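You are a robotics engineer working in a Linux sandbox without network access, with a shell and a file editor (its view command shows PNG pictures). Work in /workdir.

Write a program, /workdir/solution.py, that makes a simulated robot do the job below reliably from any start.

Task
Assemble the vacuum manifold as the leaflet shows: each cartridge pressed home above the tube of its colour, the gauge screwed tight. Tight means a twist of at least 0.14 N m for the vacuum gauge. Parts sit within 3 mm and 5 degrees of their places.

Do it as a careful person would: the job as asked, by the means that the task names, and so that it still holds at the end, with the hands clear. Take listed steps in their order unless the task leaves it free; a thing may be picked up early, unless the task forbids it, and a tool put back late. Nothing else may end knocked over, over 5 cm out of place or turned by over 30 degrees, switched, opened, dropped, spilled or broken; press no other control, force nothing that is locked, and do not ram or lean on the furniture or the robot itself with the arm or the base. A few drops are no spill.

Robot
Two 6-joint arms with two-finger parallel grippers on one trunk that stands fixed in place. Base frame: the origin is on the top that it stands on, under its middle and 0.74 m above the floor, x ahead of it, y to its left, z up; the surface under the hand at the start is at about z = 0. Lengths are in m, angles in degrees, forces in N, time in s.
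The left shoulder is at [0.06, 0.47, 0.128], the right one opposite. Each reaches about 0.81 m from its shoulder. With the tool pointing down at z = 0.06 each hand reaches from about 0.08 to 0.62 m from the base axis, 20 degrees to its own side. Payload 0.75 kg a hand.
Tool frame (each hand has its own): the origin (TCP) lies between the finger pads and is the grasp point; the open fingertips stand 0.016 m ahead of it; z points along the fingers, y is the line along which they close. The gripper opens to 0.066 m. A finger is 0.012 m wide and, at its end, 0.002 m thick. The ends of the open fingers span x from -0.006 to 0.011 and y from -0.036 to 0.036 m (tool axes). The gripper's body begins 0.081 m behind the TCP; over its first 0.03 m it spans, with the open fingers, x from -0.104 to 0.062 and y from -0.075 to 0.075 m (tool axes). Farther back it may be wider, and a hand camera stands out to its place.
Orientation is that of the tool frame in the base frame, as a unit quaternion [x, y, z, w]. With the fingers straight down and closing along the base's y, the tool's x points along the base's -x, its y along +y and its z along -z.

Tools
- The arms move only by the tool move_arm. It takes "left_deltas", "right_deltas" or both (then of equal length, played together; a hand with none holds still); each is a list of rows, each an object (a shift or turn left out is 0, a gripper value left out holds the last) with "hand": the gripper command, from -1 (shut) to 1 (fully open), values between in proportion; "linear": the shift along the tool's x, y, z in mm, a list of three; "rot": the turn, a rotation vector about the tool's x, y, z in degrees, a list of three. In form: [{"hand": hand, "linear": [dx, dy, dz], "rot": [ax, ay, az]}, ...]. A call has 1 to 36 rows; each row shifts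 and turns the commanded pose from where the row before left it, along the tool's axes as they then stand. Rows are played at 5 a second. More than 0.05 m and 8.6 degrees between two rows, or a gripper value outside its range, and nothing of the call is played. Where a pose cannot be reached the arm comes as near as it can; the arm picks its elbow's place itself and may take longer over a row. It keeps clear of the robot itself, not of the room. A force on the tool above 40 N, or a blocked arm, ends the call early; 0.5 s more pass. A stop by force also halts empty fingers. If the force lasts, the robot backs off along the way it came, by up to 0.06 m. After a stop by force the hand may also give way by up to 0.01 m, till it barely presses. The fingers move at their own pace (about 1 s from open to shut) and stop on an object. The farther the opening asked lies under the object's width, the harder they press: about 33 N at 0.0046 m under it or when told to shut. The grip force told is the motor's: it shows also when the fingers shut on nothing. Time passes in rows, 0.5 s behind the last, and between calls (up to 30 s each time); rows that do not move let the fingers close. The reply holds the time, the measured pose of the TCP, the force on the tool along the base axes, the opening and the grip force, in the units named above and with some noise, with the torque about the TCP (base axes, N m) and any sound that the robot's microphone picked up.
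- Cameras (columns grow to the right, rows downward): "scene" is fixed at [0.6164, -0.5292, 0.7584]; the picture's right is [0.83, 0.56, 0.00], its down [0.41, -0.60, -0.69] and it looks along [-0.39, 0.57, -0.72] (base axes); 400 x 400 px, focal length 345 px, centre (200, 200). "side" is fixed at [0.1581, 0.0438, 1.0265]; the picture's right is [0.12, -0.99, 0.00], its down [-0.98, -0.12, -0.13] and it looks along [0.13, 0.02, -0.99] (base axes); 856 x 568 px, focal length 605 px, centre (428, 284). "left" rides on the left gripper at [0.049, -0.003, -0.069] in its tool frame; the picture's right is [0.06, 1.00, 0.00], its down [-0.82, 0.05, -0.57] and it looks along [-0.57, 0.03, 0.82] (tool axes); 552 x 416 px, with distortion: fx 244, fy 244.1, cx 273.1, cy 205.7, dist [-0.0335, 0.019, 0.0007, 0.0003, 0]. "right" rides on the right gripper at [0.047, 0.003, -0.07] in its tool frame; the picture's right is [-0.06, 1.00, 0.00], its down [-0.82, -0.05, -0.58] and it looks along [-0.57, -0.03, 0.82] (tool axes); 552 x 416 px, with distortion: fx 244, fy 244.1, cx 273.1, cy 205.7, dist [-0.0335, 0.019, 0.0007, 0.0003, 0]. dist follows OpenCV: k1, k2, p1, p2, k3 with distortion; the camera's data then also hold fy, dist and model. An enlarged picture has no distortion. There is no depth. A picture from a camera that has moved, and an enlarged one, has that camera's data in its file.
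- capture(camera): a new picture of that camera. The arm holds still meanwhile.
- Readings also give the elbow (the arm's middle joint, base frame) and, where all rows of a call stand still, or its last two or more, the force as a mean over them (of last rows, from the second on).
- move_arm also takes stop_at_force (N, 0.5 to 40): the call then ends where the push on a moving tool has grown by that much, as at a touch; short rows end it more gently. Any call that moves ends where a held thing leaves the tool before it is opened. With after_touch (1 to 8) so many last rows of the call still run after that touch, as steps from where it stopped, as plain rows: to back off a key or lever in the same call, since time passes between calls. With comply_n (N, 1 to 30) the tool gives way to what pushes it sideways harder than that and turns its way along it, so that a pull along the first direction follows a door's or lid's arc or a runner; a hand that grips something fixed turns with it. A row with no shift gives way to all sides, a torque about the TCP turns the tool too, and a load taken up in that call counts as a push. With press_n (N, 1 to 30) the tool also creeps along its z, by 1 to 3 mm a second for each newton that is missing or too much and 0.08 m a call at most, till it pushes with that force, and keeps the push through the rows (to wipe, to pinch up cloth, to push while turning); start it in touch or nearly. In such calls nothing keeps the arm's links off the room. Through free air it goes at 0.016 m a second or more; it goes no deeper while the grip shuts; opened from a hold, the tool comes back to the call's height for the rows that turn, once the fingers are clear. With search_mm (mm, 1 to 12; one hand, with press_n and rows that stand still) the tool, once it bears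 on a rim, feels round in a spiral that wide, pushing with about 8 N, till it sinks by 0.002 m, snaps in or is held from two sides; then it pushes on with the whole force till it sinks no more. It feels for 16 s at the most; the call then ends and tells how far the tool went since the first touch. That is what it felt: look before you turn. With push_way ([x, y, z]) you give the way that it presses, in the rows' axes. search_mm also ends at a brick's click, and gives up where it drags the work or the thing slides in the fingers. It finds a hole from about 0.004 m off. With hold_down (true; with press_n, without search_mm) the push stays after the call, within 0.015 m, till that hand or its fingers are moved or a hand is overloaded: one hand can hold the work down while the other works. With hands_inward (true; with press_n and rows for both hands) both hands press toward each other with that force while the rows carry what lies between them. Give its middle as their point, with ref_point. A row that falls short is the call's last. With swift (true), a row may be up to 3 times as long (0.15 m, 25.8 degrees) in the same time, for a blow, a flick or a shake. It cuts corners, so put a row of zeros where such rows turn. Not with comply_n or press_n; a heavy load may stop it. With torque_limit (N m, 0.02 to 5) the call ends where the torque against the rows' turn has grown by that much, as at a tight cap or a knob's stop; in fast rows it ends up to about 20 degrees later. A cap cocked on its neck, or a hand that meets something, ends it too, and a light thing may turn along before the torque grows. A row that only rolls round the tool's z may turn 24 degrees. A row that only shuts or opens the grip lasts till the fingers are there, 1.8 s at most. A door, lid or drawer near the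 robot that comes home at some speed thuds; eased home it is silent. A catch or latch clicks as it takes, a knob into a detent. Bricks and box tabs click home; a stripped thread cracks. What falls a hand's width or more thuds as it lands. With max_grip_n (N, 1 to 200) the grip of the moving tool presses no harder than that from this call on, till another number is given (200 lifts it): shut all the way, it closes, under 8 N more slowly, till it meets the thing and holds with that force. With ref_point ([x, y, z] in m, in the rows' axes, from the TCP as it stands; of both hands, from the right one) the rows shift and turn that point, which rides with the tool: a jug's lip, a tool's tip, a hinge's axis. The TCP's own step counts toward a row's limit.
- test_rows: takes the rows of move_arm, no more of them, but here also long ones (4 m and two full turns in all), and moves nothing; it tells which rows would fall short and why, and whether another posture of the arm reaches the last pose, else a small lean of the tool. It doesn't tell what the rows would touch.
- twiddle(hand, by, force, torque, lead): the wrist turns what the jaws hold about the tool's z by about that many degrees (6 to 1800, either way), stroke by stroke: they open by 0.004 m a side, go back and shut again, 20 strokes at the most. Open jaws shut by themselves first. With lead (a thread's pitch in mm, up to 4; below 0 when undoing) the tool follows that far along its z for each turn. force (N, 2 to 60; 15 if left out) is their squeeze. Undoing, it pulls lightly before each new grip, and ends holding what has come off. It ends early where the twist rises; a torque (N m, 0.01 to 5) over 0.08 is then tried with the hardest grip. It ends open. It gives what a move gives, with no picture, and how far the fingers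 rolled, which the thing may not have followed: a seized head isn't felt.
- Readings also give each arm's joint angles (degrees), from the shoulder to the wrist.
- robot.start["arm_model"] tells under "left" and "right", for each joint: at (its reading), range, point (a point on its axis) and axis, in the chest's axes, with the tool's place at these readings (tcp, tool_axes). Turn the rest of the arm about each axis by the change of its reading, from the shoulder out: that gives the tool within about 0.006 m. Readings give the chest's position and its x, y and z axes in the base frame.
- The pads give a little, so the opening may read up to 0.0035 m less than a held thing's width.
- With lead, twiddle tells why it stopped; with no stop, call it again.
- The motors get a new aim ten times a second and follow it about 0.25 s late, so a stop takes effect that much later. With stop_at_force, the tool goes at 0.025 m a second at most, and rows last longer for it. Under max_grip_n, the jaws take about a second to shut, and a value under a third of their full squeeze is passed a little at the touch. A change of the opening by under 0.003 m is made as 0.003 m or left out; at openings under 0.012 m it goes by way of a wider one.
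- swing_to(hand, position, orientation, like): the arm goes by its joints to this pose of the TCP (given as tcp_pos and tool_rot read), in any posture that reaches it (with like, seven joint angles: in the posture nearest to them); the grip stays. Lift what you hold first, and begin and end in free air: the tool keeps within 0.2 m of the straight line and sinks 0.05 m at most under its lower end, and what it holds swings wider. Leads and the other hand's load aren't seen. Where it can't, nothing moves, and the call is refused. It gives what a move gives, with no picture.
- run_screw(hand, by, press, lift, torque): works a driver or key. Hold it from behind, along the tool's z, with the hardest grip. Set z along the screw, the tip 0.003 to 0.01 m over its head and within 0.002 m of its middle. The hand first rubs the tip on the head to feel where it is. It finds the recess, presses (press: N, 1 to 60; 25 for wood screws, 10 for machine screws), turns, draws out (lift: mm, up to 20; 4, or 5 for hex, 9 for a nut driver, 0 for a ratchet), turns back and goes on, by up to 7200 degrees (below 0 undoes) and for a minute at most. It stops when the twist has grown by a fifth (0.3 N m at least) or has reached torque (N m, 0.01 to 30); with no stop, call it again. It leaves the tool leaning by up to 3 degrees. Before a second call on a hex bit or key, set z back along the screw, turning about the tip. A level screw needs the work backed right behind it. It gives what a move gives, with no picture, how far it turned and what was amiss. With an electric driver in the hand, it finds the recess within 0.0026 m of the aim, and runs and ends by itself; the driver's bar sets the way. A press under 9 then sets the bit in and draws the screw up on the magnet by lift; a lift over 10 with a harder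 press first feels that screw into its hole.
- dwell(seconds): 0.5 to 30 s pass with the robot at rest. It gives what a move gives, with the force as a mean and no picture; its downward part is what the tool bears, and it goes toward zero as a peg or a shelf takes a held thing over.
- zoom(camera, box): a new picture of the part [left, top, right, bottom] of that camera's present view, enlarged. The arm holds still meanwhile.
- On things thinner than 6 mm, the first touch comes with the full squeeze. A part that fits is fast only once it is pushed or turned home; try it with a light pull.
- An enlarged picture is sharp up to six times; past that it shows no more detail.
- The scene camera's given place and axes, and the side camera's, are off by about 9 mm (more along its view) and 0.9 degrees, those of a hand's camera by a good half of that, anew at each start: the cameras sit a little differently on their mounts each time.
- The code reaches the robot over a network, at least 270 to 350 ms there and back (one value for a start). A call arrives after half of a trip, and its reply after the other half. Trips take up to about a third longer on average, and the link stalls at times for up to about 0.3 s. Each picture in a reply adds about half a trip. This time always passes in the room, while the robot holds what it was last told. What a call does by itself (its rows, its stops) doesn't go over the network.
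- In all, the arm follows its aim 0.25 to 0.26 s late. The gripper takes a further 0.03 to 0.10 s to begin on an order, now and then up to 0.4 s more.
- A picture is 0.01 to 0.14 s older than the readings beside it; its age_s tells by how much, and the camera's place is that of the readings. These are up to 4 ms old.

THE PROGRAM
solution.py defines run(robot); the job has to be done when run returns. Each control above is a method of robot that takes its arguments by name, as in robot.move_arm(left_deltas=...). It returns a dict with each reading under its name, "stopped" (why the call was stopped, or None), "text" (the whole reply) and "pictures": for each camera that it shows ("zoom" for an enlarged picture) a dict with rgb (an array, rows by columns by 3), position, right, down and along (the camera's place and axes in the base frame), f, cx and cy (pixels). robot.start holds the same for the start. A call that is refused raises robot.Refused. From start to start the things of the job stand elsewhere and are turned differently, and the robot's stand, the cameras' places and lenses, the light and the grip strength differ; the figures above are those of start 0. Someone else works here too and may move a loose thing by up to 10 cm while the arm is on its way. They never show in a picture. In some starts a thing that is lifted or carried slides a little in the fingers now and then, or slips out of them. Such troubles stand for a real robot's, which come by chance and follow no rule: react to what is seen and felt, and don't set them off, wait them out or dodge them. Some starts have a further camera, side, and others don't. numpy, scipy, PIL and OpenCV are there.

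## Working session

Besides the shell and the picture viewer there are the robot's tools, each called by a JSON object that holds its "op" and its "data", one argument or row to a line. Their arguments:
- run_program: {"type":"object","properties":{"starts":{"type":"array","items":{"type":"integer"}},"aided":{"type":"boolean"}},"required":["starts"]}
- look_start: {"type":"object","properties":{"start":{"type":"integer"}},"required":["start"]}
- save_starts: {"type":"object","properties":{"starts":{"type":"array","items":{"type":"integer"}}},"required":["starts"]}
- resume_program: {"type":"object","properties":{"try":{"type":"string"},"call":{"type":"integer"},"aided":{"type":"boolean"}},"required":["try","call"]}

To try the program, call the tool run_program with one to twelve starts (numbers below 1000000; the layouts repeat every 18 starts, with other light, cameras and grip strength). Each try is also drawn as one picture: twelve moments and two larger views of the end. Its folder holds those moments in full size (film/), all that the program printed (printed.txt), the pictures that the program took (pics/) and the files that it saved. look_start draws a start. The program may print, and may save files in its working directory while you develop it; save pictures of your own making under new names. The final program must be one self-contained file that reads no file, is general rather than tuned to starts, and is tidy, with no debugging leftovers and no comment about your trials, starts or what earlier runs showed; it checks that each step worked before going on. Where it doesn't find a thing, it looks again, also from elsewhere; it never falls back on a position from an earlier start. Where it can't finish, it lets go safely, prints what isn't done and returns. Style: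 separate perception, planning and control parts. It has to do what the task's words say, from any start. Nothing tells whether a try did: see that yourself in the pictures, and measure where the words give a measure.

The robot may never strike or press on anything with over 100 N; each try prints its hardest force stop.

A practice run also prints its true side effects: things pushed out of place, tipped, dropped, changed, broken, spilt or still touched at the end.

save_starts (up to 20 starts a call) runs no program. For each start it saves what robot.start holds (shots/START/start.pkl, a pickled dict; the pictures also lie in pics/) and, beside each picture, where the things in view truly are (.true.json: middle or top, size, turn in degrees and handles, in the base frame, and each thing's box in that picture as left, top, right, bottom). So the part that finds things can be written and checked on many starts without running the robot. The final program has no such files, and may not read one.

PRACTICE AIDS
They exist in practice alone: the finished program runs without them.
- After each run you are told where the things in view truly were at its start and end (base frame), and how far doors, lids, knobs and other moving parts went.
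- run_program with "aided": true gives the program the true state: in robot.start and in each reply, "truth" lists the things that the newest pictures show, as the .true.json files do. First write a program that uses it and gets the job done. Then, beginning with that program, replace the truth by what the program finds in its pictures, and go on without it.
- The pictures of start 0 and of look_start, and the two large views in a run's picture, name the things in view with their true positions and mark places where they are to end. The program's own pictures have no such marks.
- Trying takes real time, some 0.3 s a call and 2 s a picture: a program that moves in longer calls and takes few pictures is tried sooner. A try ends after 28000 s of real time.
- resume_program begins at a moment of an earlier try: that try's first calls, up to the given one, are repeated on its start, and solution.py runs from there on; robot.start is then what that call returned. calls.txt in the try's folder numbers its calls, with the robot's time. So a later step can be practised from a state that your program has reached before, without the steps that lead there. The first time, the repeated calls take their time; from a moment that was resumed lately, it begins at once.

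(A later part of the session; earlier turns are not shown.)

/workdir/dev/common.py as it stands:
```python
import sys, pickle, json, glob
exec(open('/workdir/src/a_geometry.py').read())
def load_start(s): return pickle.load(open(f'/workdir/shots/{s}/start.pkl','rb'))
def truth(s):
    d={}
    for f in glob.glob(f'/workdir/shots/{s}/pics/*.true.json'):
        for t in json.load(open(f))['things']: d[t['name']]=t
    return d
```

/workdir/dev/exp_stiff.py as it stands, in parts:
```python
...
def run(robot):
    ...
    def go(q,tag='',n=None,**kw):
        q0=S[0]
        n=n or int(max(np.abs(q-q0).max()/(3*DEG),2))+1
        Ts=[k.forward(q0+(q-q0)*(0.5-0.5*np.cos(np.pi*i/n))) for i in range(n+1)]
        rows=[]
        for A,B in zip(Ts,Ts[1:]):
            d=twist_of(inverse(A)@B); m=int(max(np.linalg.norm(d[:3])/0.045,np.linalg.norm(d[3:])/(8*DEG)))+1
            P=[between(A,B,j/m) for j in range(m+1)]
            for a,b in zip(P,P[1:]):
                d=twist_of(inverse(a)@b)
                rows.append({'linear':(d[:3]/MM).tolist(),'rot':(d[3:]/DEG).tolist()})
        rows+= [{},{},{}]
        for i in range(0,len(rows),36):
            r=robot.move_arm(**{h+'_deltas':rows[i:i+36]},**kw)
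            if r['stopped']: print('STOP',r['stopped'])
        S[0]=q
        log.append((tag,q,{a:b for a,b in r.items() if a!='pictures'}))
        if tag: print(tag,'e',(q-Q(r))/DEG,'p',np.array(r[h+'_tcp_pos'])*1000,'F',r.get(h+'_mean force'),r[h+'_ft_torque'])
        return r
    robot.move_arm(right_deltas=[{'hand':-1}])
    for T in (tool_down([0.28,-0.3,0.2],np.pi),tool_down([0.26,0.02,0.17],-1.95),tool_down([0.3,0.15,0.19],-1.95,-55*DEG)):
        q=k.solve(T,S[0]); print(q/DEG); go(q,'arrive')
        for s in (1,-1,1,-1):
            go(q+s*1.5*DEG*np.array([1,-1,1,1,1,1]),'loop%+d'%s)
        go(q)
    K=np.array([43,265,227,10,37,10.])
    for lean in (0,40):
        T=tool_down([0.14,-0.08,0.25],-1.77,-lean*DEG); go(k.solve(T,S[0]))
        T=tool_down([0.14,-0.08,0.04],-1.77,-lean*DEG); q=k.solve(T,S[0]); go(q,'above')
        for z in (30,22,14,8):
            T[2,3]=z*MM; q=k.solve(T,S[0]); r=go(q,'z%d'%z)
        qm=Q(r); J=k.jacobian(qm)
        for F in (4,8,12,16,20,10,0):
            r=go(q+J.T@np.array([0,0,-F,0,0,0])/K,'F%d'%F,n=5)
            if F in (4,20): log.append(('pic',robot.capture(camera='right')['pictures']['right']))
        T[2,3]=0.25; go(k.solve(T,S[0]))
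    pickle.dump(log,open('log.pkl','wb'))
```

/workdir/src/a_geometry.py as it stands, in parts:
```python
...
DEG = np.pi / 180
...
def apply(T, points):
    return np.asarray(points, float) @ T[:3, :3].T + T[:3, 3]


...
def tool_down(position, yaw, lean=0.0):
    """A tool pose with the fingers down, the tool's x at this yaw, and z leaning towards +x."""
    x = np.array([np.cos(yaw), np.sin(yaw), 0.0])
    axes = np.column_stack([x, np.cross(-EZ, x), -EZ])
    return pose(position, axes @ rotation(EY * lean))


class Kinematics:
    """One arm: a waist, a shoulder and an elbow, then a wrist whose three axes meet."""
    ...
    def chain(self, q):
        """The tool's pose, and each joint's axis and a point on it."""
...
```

```bash
cd /workdir && python3 - <<'EOF'
s=open('dev/exp_stiff.py').read()
s=s.replace("    robot.move_arm(right_deltas=[{'hand':-1}])\n","    robot.move_arm(right_deltas=[{'hand':-1}])\n    robot.swing_to(hand='left',position=[0.28,0.52,0.3],orientation=[0,1,0,0])\n")
s=s.replace("tool_down([0.3,0.15,0.19],-1.95,-55*DEG)):","tool_down([0.3,0.15,0.19],-1.95,-55*DEG),tool_down([0.25,0.0,0.19],-1.6,-55*DEG),tool_down([0.25,-0.1,0.19],-1.2,-10*DEG),tool_down([0.2,-0.33,0.12],-2.2,0)):")
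s=s.replace("s*1.5*DEG*np.array([1,-1,1,1,1,1])","s*2*DEG*np.array([1,-1,1,1,1,1])")
s=s.replace("        go(q)\n    K=","        for s in (1,-1): go(q+s*1.5*DEG*np.array([1,1,-1,-1,1,-1]),'loopb%+d'%s)\n        go(q)\n    K=")
s=s.replace("if tag: print","if 0: print").replace("[0.14,-0.08,","[0.16,-0.0,").replace("(4,8,12,16,20,10,0)","(4,8,12,16,20,25,10,0)")
open('dev/exp_stiff.py','w').write(s)
EOF
cat src/a_geometry.py dev/exp_stiff.py > solution.py
```

```text
(no output)
```

{"op": "run_program", "data": {
  "starts": [0]
}}

```text
start 0: the program ran to its end; ended at 217 s after 84 calls; force stops 1, the hardest at 44 N; side effects: none; picture: runs/007_start0/film.png
truly, at the start (base frame, m): manifold tank middle [0.391, 0.036, 0.053], turned 95.0 degrees; collection rack middle [0.508, 0.219, 0.042], turned 94.0 degrees; manifold lid middle [0.276, 0.257, 0.016], turned -95.0 degrees; red collection tube middle [0.287, -0.218, 0.042], turned -84.0 degrees; yellow collection tube middle [0.292, -0.268, 0.042], turned -84.0 degrees; blue collection tube middle [0.282, -0.168, 0.042], turned -84.0 degrees; vacuum gauge middle [0.327, -0.32, 0.04], turned -84.0 degrees; red cartridge middle [0.285, -0.063, 0.009], turned 41.0 degrees; yellow cartridge middle [0.273, 0.076, 0.008], turned 50.0 degrees; blue cartridge middle [0.473, -0.055, 0.009], turned 89.0 degrees; cartridge stand middle [0.32, -0.245, 0.016], turned -84.0 degrees; leaflet middle [0.659, 0.108, 0.133], turned -92.0 degrees
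truly, at the end (base frame, m): manifold tank middle [0.391, 0.036, 0.053], turned 95.0 degrees; collection rack middle [0.508, 0.219, 0.042], turned 94.0 degrees; manifold lid middle [0.276, 0.257, 0.016], turned -95.0 degrees; red collection tube middle [0.287, -0.218, 0.042], turned -84.0 degrees; yellow collection tube middle [0.292, -0.268, 0.042], turned -84.0 degrees; blue collection tube middle [0.282, -0.168, 0.042], turned -84.0 degrees; vacuum gauge middle [0.327, -0.32, 0.04], turned -84.0 degrees; red cartridge middle [0.285, -0.063, 0.009], turned 41.0 degrees; yellow cartridge middle [0.273, 0.076, 0.008], turned 50.0 degrees; blue cartridge middle [0.473, -0.055, 0.009], turned 89.0 degrees; cartridge stand middle [0.32, -0.245, 0.016], turned -84.0 degrees
[ 37.67 -14.99 111.4    0.    83.59  37.67]
[67.78 38.18 43.63  0.   98.19 -0.49]
[69.01 30.96 68.65 -1.4  25.4   1.69]
[ 58.83   4.37 108.8   58.54  28.22 -73.2 ]
[ 59.02   6.95  89.15   8.07  77.85 -53.51]
[ 44.96 -27.17 137.12   0.    70.04  -8.99]
STOP stopped in row 5 (right hand): the force on the tool passed its limit at 44 N (the readings are from after the stop); the commanded pose is now the measured one
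```

```bash
cd /workdir/dev && cat > t9.py <<'EOF'
from fit0 import *
np.set_printoptions(precision=2,suppress=True,linewidth=200)
st=load_start(0);h='right';k=Kinematics(st['arm_model'][h],np.array(st['chest position']))
for e in pickle.load(open('../runs/007_start0/log.pkl','rb')):
    if e[0] in('pic',''): continue
    tag,qc,r=e;q=np.array(r[h+'_joint angles'])[k.JOINTS]*DEG;T,a,pt=k.chain(q)
    F=np.array(r.get(h+'_mean force') or r[h+'_contact_force']);M=np.array(r[h+'_ft_torque'])
    tau=-np.r_[np.cross(a[:3],pt[3]-pt[:3])@F,a[3:]@M]
    masses=[((pt[1]+pt[2])/2,0.8,1),((pt[2]+pt[3])/2,0.7,2),(apply(T,[-0.01,0,-0.12]),0.8,5)]
    G=np.array([sum(np.cross(c-pt[j],[0,0,-9.81*m])@a[j] for c,m,l in masses if l>=j) for j in range(6)])
    print('%-8s'%tag,'e',(qc-q)/DEG,'tau',tau,'G',G[[1,2,4]],*(['p',T[:3,3]*1000,F] if tag[0] in 'zF' else []))
EOF
python3 t9.py
```

```text
arrive   e [-0.33 -0.19  0.1  -0.2  -0.01 -0.43] tau [-0.19 -1.4   1.17 -0.11 -0.18 -0.01] G [3.07 3.42 0.06]
loop+1   e [ 0.07 -0.19  0.1   0.    0.39  0.17] tau [-0.01 -1.61  0.61  0.09  0.22  0.  ] G [2.85 3.4  0.04]
loop-1   e [ 0.07  0.91 -1.   -0.5   0.09  0.27] tau [-0.12  0.96 -1.18 -0.11 -0.23  0.  ] G [3.18 3.45 0.09]
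loop+1   e [ 0.27 -0.29  0.   -0.1   0.69  0.37] tau [ 0.14 -1.61  0.83  0.07  0.26 -0.  ] G [2.86 3.4  0.04]
loop-1   e [-0.03  0.51 -0.5  -0.3  -0.21 -0.13] tau [-0.1   1.02 -1.05 -0.1  -0.25 -0.06] G [3.22 3.45 0.08]
loopb+1  e [ 0.17  0.01  0.   -0.3   0.79  0.07] tau [ 0.13 -0.85  0.69  0.14  0.21  0.03] G [3.19 3.42 0.06]
loopb-1  e [-0.03 -0.29  0.1  -0.1   0.09  0.27] tau [-0.01 -1.3   1.32  0.09 -0.23  0.07] G [2.94 3.44 0.08]
arrive   e [-0.02 -0.42  1.13  0.4  -0.81 -0.09] tau [ 0.1   1.49  0.07 -0.09 -0.18 -0.01] G [7.78 3.42 0.08]
loop+1   e [-0.12 -1.72  0.93  0.6  -0.11 -0.09] tau [-0.   -3.32  0.26  0.08 -0.01 -0.02] G [7.71 3.4  0.05]
loop-1   e [-0.02 -0.72  1.83  0.3  -1.41  0.01] tau [ 0.08  1.56 -0.24 -0.08 -0.29 -0.  ] G [7.94 3.44 0.1 ]
loop+1   e [-0.12 -1.92  1.43  0.5  -0.51  0.11] tau [-0.03 -3.36  0.08  0.05  0.03 -0.05] G [7.72 3.4  0.05]
loop-1   e [-0.12 -0.72  1.63  0.3  -1.51 -0.29] tau [ 0.05  1.74 -0.51 -0.12 -0.14 -0.03] G [7.94 3.44 0.09]
loopb+1  e [-0.02 -1.32  1.63  0.4  -0.71  0.01] tau [ 0.12 -1.31 -0.07  0.1   0.26  0.01] G [7.91 3.4  0.06]
loopb-1  e [-0.22 -2.12  1.63  0.4  -0.81  0.01] tau [-0.16 -2.71  0.55  0.09 -0.25 -0.02] G [7.8  3.43 0.08]
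arrive   e [ 0.01 -1.84  0.75  1.   -0.6  -0.41] tau [ 0.26 -2.91  1.1  -0.06 -0.25 -0.05] G [7.84 3.87 0.55]
loop+1   e [ 0.01 -1.74  0.35  1.    0.2  -0.31] tau [-0.14 -3.3   0.6   0.1   0.24  0.12] G [7.67 3.86 0.54]
loop-1   e [-0.09  0.06 -0.45  0.5  -0.2  -0.51] tau [ 0.1   1.88 -0.99 -0.05 -0.1  -0.06] G [7.87 3.9  0.56]
loop+1   e [-0.09 -1.94  0.95  1.   -0.3  -0.11] tau [-0.01 -3.47  0.58 -0.01  0.25  0.01] G [7.69 3.87 0.54]
loop-1   e [-0.19 -0.04 -0.05  0.9  -0.7  -0.81] tau [ 0.12  1.9  -0.88 -0.03 -0.24 -0.03] G [7.88 3.9  0.56]
loopb+1  e [-0.19 -0.64  0.45  1.3   0.   -0.91] tau [ 0.01 -0.54  0.74 -0.07  0.08 -0.07] G [7.87 3.88 0.55]
loopb-1  e [-0.09 -1.84  1.05  0.9  -0.7  -0.61] tau [-0.07 -2.93  0.88  0.1  -0.11  0.08] G [7.74 3.89 0.56]
arrive   e [-0.37 -1.03  0.5   1.14  0.62 -0.9 ] tau [-0.39 -2.37  1.03  0.09  0.22  0.07] G [5.22 3.58 0.17]
loop+1   e [ 0.03 -0.93  0.3   0.34  0.32  0.3 ] tau [-0.16 -2.2   1.11  0.11  0.26  0.11] G [5.   3.57 0.14]
loop-1   e [-0.07  0.07 -0.3   0.34  0.02 -0.1 ] tau [ 0.1   1.22 -1.22 -0.09 -0.16 -0.08] G [5.31 3.6  0.19]
loop+1   e [ 0.03 -0.93  0.3   0.14  0.62  0.4 ] tau [-0.22 -2.15  1.14  0.08  0.25  0.07] G [5.   3.57 0.14]
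loop-1   e [-0.07  0.37 -0.5   0.44  0.02  0.  ] tau [ 0.15  1.28 -1.23 -0.1  -0.22 -0.09] G [5.29 3.6  0.19]
loopb+1  e [-0.07 -0.23 -0.   -0.16  0.52  0.7 ] tau [-0.14 -0.57  0.85  0.08  0.15  0.07] G [5.28 3.58 0.16]
loopb-1  e [-0.17 -0.93  0.2   0.24  0.22  0.4 ] tau [ 0.16 -2.11  1.12  0.08 -0.22  0.07] G [5.07 3.59 0.16]
arrive   e [ 0.02  0.35 -0.45  0.27  0.35  0.09] tau [-0.06  0.81 -1.46 -0.06  0.25 -0.02] G [5.23 3.48 0.11]
loop+1   e [-0.28 -0.85  0.35  0.87  0.25 -0.51] tau [ 0.11 -2.52  0.74  0.1   0.26  0.05] G [5.12 3.45 0.09]
loop-1   e [-0.08  0.35 -0.25  0.17 -0.45 -0.21] tau [ 0.08  1.29 -1.1  -0.11 -0.26 -0.04] G [5.43 3.49 0.13]
loop+1   e [-0.18 -0.85  0.35  0.67  0.25  0.09] tau [ 0.02 -2.29  0.65  0.12  0.24  0.03] G [5.12 3.45 0.09]
loop-1   e [-0.18  0.45 -0.55  0.27 -0.25 -0.11] tau [-0.03  1.31 -1.11 -0.1  -0.24  0.  ] G [5.42 3.49 0.13]
loopb+1  e [ 0.02 -0.15  0.15  0.57  0.35 -0.21] tau [ 0.03 -0.04 -0.21  0.06  0.25  0.03] G [5.4  3.46 0.1 ]
loopb-1  e [-0.18 -0.85  0.55  0.37 -0.05  0.29] tau [ 0.11 -2.03  1.25  0.09 -0.25  0.07] G [5.21 3.49 0.12]
arrive   e [-0.24 -0.07  0.02 -0.2   0.34  0.21] tau [-0.08 -0.9   1.23 -0.07 -0.25 -0.02] G [1.7  3.26 0.08]
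loop+1   e [-0.44  0.03 -0.08  0.3   0.84 -0.49] tau [ 0.15 -1.28  0.86  0.11  0.19  0.04] G [1.49 3.25 0.06]
loop-1   e [-0.24  0.33 -0.88 -0.1   0.44 -0.49] tau [-0.06  0.8  -1.13 -0.07 -0.27 -0.07] G [1.86 3.27 0.1 ]
loop+1   e [ 0.16 -0.17  0.32  0.3   0.64  0.11] tau [ 0.06 -1.22  0.82  0.11  0.19  0.06] G [1.51 3.25 0.06]
loop-1   e [-0.14  0.33 -0.58 -0.4   0.04 -0.09] tau [-0.03  0.75 -1.14 -0.09 -0.28 -0.05] G [1.87 3.27 0.1 ]
loopb+1  e [-0.24 -0.07  0.02  0.1   0.84 -0.49] tau [ 0.1  -1.05  0.66 -0.02  0.25  0.02] G [1.84 3.25 0.07]
loopb-1  e [-0.74 -0.37  0.22  0.2   0.34 -0.19] tau [-0.02 -0.81  1.39  0.12 -0.2   0.08] G [1.6  3.27 0.1 ]
above    e [-0.13 -0.02  0.62  0.6  -0.1  -0.01] tau [-0.05  1.65  1.37 -0.01 -0.23  0.  ] G [7.02 3.22 0.08]
z30      e [-0.13 -0.03  0.73  0.6  -0.09 -0.01] tau [ 0.01  1.58  1.23 -0.03 -0.24  0.01] G [7.05 3.19 0.09] p [161.6    3.44  33.23] [0.4  1.76 3.68]
z22      e [-0.13 -0.07  0.74  0.6  -0.07 -0.11] tau [-0.05  1.63  1.28 -0.   -0.23  0.  ] G [7.07 3.16 0.09] p [161.61   3.6   24.95] [0.31 1.98 3.79]
z14      e [-0.13  0.02  0.61  0.6  -0.23 -0.11] tau [-0.05  2.09  1.36  0.   -0.13  0.05] G [7.08 3.12 0.08] p [161.38   2.55  17.06] [0.12 1.08 4.53]
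z8       e [-0.13  0.66  0.83  0.6  -0.89 -0.11] tau [-0.36  8.31  4.25  0.01 -0.38  0.02] G [7.07 3.13 0.09] p [161.44   2.86  17.43] [-1.18 -2.01 16.85]
F4       e [-0.13  1.08  1.01  0.64 -0.78 -0.21] tau [-0.19  9.89  4.45  0.01  0.13  0.01] G [7.07 3.12 0.09] p [161.39   2.63  16.96] [-1.62 -5.77 19.46]
F8       e [-0.13  1.49  1.28  0.68 -0.76 -0.21] tau [-0.2  11.9   6.47  0.   -0.42 -0.03] G [7.07 3.12 0.09] p [161.39   2.63  16.96] [-0.62 -0.97 24.54]
F12      e [-0.13  2.01  1.56  0.62 -0.65 -0.21] tau [-0.23 13.17  5.7   0.01  0.11 -0.  ] G [7.07 3.13 0.09] p [161.19   3.23  17.81] [-2.37 -8.97 25.65]
F16      e [-0.13  2.33  1.83  0.65 -0.74 -0.21] tau [-0.03 14.26  5.84 -0.06  0.19 -0.  ] G [7.07 3.12 0.09] p [161.08   2.7   16.96] [ -2.49 -11.5   27.46]
F20      e [-0.13  2.75  2.21  0.69 -0.83 -0.21] tau [-0.15 16.84  7.46 -0.07  0.18 -0.03] G [7.07 3.13 0.09] p [161.13   2.92  17.43] [ -2.54 -10.55  32.96]
F25      e [-0.23  3.27  2.55  0.54 -0.71 -0.11] tau [ 0.17  0.3   0.83 -0.11 -0.27 -0.06] G [7.08 3.13 0.09] p [159.77   3.56  17.43] [1.1 3.5 1.3]
F10      e [-0.23  2.1   2.22  0.7  -0.86 -0.11] tau [-0.13 -3.   -1.04  0.03 -0.16  0.01] G [7.09 3.17 0.1 ] p [161.59   7.7   24.18] [ 0.48  3.57 -5.5 ]
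F0       e [-0.23  2.06  2.23  0.6  -0.79 -0.21] tau [-0.1  -2.67 -0.78  0.07 -0.25  0.03] G [7.07 3.23 0.12] p [162.81  13.56  36.23] [ 0.64  4.09 -4.61]
above    e [-0.25  3.99  1.99  3.09 -0.15 -2.4 ] tau [-0.2   1.38  1.28  0.07 -0.23  0.07] G [5.35 3.17 0.5 ]
z30      e [-0.25  4.08  1.88  4.09 -0.12 -3.41] tau [-0.16  1.45  1.29  0.09 -0.24  0.09] G [5.4 3.1 0.5] p [162.37  16.34  76.14] [-0.14  1.46  4.44]
z22      e [-0.15  4.12  1.85  6.74 -0.22 -5.96] tau [ 0.21  1.39  1.28 -0.09 -0.2  -0.09] G [5.45 3.05 0.5 ] p [163.35  16.48  67.9 ] [0.91 1.44 4.27]
z14      e [ -0.05   4.     1.98  16.69  -0.17 -16.03] tau [ 0.14  1.34  1.04  0.08 -0.15  0.08] G [5.51 2.99 0.5 ] p [164.76  17.55  59.45] [0.55 0.72 3.94]
z8       e [ -0.05   3.89   2.02  54.62   0.01 -53.96] tau [ 0.21  1.48  0.98 -0.09 -0.27 -0.09] G [5.55 2.94 0.5 ] p [165.14  18.06  52.6 ] [0.64 0.21 4.2 ]
F4       e [ -0.35   3.93   2.18  48.22   0.29 -47.96] tau [0.08 0.96 0.63 0.02 0.26 0.02] G [5.56 2.91 0.48] p [161.23  15.64  46.47] [0.27 0.14 2.73]
F8       e [ -0.55   3.96   2.34  40.01   0.56 -39.76] tau [0.31 0.88 0.57 0.08 0.27 0.08] G [5.56 2.88 0.45] p [157.59  13.22  40.58] [ 0.9  -0.01  2.51]
F12      e [ -0.65   4.09   2.41  32.01   0.74 -32.16] tau [0.25 0.73 0.61 0.11 0.23 0.11] G [5.55 2.85 0.41] p [154.06  10.2   35.03] [0.84 0.55 2.16]
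F16      e [ -0.75   4.02   2.47  26.41   1.02 -26.26] tau [ 0.42  0.46  0.44 -0.07  0.1  -0.07] G [5.55 2.8  0.38] p [150.59   7.1   28.2 ] [1.31 0.46 1.4 ]
F20      e [ -0.75   4.05   2.43  17.6    0.9  -17.36] tau [ 0.21  0.76  0.45 -0.1  -0.   -0.1 ] G [5.54 2.76 0.31] p [146.08   3.42  21.66] [ 0.59 -0.08  2.15]
F25      e [-0.25  4.59  2.79  9.    1.19 -8.76] tau [0.27 1.89 1.74 0.1  0.23 0.1 ] G [5.54 2.75 0.25] p [146.47   2.56  21.18] [1.28 2.39 5.71]
F10      e [ -0.35   2.97   1.43  24.31   0.4  -23.86] tau [-0.33 -1.17 -0.21 -0.07 -0.25 -0.07] G [5.55 2.76 0.36] p [154.59   3.99  23.29] [-0.54  2.02 -3.06]
F0       e [ -0.25   2.59   1.62  34.02  -0.29 -33.36] tau [-0.86 -1.72 -0.84 -0.1   0.02 -0.1 ] G [5.58 2.86 0.43] p [161.26  13.94  38.37] [-2.21  1.17 -4.71]
```

```bash
cd /workdir; ls; ls src dev runs; cat src/a_geometry.py; cat dev/common.py
```

```text
dev
pics
runs
shots
solution.py
src
start0
dev:
calib0.pkl
calib1.pkl
calib_main.py
calib_main2.py
common.py
exp_stiff.py
fit0.py
t1.py
t2.py
t3.py
t4.py
t5.py
t6.py
t7.py
t8.py
t9.py
tankviews.pkl

runs:
002_start1
003_start1
004_start0
005_start0
006_start0
007_start0

src:
a_geometry.py
import cv2
import numpy as np
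from scipy.spatial.transform import Rotation

MM = 1e-3
DEG = np.pi / 180
EX, EY, EZ = np.eye(3)


# =============================================================================
# Geometry: rigid poses are 4 x 4 matrices, lengths are in m, angles in radians
# =============================================================================

def unit(v):
    v = np.asarray(v, float)
    return v / np.maximum(np.linalg.norm(v, axis=-1, keepdims=True), 1e-12)


def wrap(angle):
    return (angle + np.pi) % (2 * np.pi) - np.pi


def rotation(vector):
    return cv2.Rodrigues(np.asarray(vector, float))[0]


def rotation_vector(matrix):
    return Rotation.from_matrix(matrix).as_rotvec()


def pose(position=(0, 0, 0), axes=None):
    T = np.eye(4)
    T[:3, 3] = position
    if axes is not None:
        T[:3, :3] = axes
    return T


def turn(vector):
    return pose(axes=rotation(vector))


def flat_pose(x, y, yaw, z=0.0):
    return pose((x, y, z), rotation(EZ * yaw))


def yaw_of(T):
    return np.arctan2(T[1, 0], T[0, 0])


def inverse(T):
    return pose(-T[:3, :3].T @ T[:3, 3], T[:3, :3].T)


def apply(T, points):
    return np.asarray(points, float) @ T[:3, :3].T + T[:3, 3]


def shifted(T, shift):
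    """T moved by a vector that is given in the outer frame."""
    return pose(T[:3, 3] + shift, T[:3, :3])


def step(twist):
    """The pose of a small step: three shifts and a rotation vector."""
    return pose(twist[:3], rotation(twist[3:]))


def twist_of(T):
    return np.r_[T[:3, 3], rotation_vector(T[:3, :3])]


def between(A, B, share):
    """The pose that lies the given share of the way from A to B."""
    return A @ step(twist_of(inverse(A) @ B) * share)


def gap(A, B):
    """Distance and angle between two poses."""
    d = twist_of(inverse(A) @ B)
    return np.linalg.norm(d[:3]), np.linalg.norm(d[3:])


def angle_between(a, b):
    return np.arccos(np.clip(unit(a) @ unit(b), -1, 1))


def aligning(a, b):
    """The smallest rotation that takes direction a to direction b."""
    return rotation(unit(np.cross(a, b)) * angle_between(a, b))


def tool_down(position, yaw, lean=0.0):
    """A tool pose with the fingers down, the tool's x at this yaw, and z leaning towards +x."""
    x = np.array([np.cos(yaw), np.sin(yaw), 0.0])
    axes = np.column_stack([x, np.cross(-EZ, x), -EZ])
    return pose(position, axes @ rotation(EY * lean))


class Kinematics:
    """One arm: a waist, a shoulder and an elbow, then a wrist whose three axes meet."""

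    JOINTS = [0, 1, 3, 4, 5, 6]

    def __init__(self, model, chest):
        pick = lambda key: np.array(model[key], float)[self.JOINTS]
        at, axes, points = pick("at") * DEG, unit(pick("axis")), pick("point") + chest
        self.limits = pick("range") * DEG
        self.signs = np.where([1, 0, 0, 1, 0, 1], np.sign(axes[0, 2]), 1.0)
        self.shoulder = points[1]
        upper = points[2] - points[1]
        self.upper = np.linalg.norm(upper)
        outward = np.cross(axes[1], EZ)
        self.crook = np.arctan2(upper @ outward, upper[2]) - at[1]
        self.fore = np.linalg.norm(points[4] - points[2])
        self.hand = np.linalg.norm(np.array(model["tcp"]) + chest - points[4])

    def chain(self, q):
        """The tool's pose, and each joint's axis and a point on it."""
        R, axes, frames = np.eye(3), [], []
        for axis, sign, angle in zip((EZ, EY, EY, EZ, EY, EZ), self.signs, q):
            axes.append(R @ axis * sign)
            R = R @ rotation(axis * sign * angle)
            frames.append(R)
        elbow = self.shoulder + frames[1] @ [np.sin(self.crook), 0, np.cos(self.crook)] * self.upper
        wrist = elbow + frames[2][:, 2] * self.fore
        points = np.array([self.shoulder, self.shoulder, elbow, wrist, wrist, wrist])
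        return pose(wrist + R[:, 2] * self.hand, R), np.array(axes), points

    def forward(self, q):
        return self.chain(q)[0]

    def jacobian(self, q):
        """The TCP's shift and turn (base axes) for each joint's turn."""
        T, axes, points = self.chain(q)
        return np.hstack([np.cross(axes, T[:3, 3] - points), axes]).T

    def postures(self, T):
        """The elbow-up joint angles for this pose, wrist bent either way, limits not minded."""
        reach = T[:3, 3] - T[:3, 2] * self.hand - self.shoulder
        span = np.linalg.norm(reach)
        if not abs(self.upper - self.fore) + 0.02 < span < self.upper + self.fore:
            return []
        corner = lambda a, b, c: np.arccos((a * a + b * b - c * c) / (2 * a * b))
        waist = np.arctan2(reach[1], reach[0])
        upper = np.arctan2(np.hypot(*reach[:2]), reach[2]) - corner(self.upper, span, self.fore)
        fore = upper + np.pi - corner(self.upper, self.fore, span)
        W = (rotation(EZ * waist) @ rotation(EY * fore)).T @ T[:3, :3]
        roll, bend = np.arctan2(W[1, 2], W[0, 2]), np.arccos(np.clip(W[2, 2], -1, 1))
        spin = np.arctan2(W[2, 1], -W[2, 0])
        arm = [waist, upper - self.crook, fore - upper + self.crook]
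        return [wrap(np.array(arm + wrist)) * self.signs
                for wrist in ([roll, bend, spin], [roll + np.pi, -bend, spin + np.pi])]

    def room(self, q):
        """How far the joints are from the nearest end of their range."""
        return min((q - self.limits[:, 0]).min(), (self.limits[:, 1] - q).min())

    def solve(self, T, near):
        """The joint angles for this pose that are reached from `near` without a flip, or None."""
        options = [near + wrap(q - near) for q in self.postures(T)]
        return min(options, key=lambda q: np.abs(q - near).sum()) if options else None
import sys, pickle, json, glob
exec(open('/workdir/src/a_geometry.py').read())
def load_start(s): return pickle.load(open(f'/workdir/shots/{s}/start.pkl','rb'))
def truth(s):
    d={}
    for f in glob.glob(f'/workdir/shots/{s}/pics/*.true.json'):
        for t in json.load(open(f))['things']: d[t['name']]=t
    return d
```

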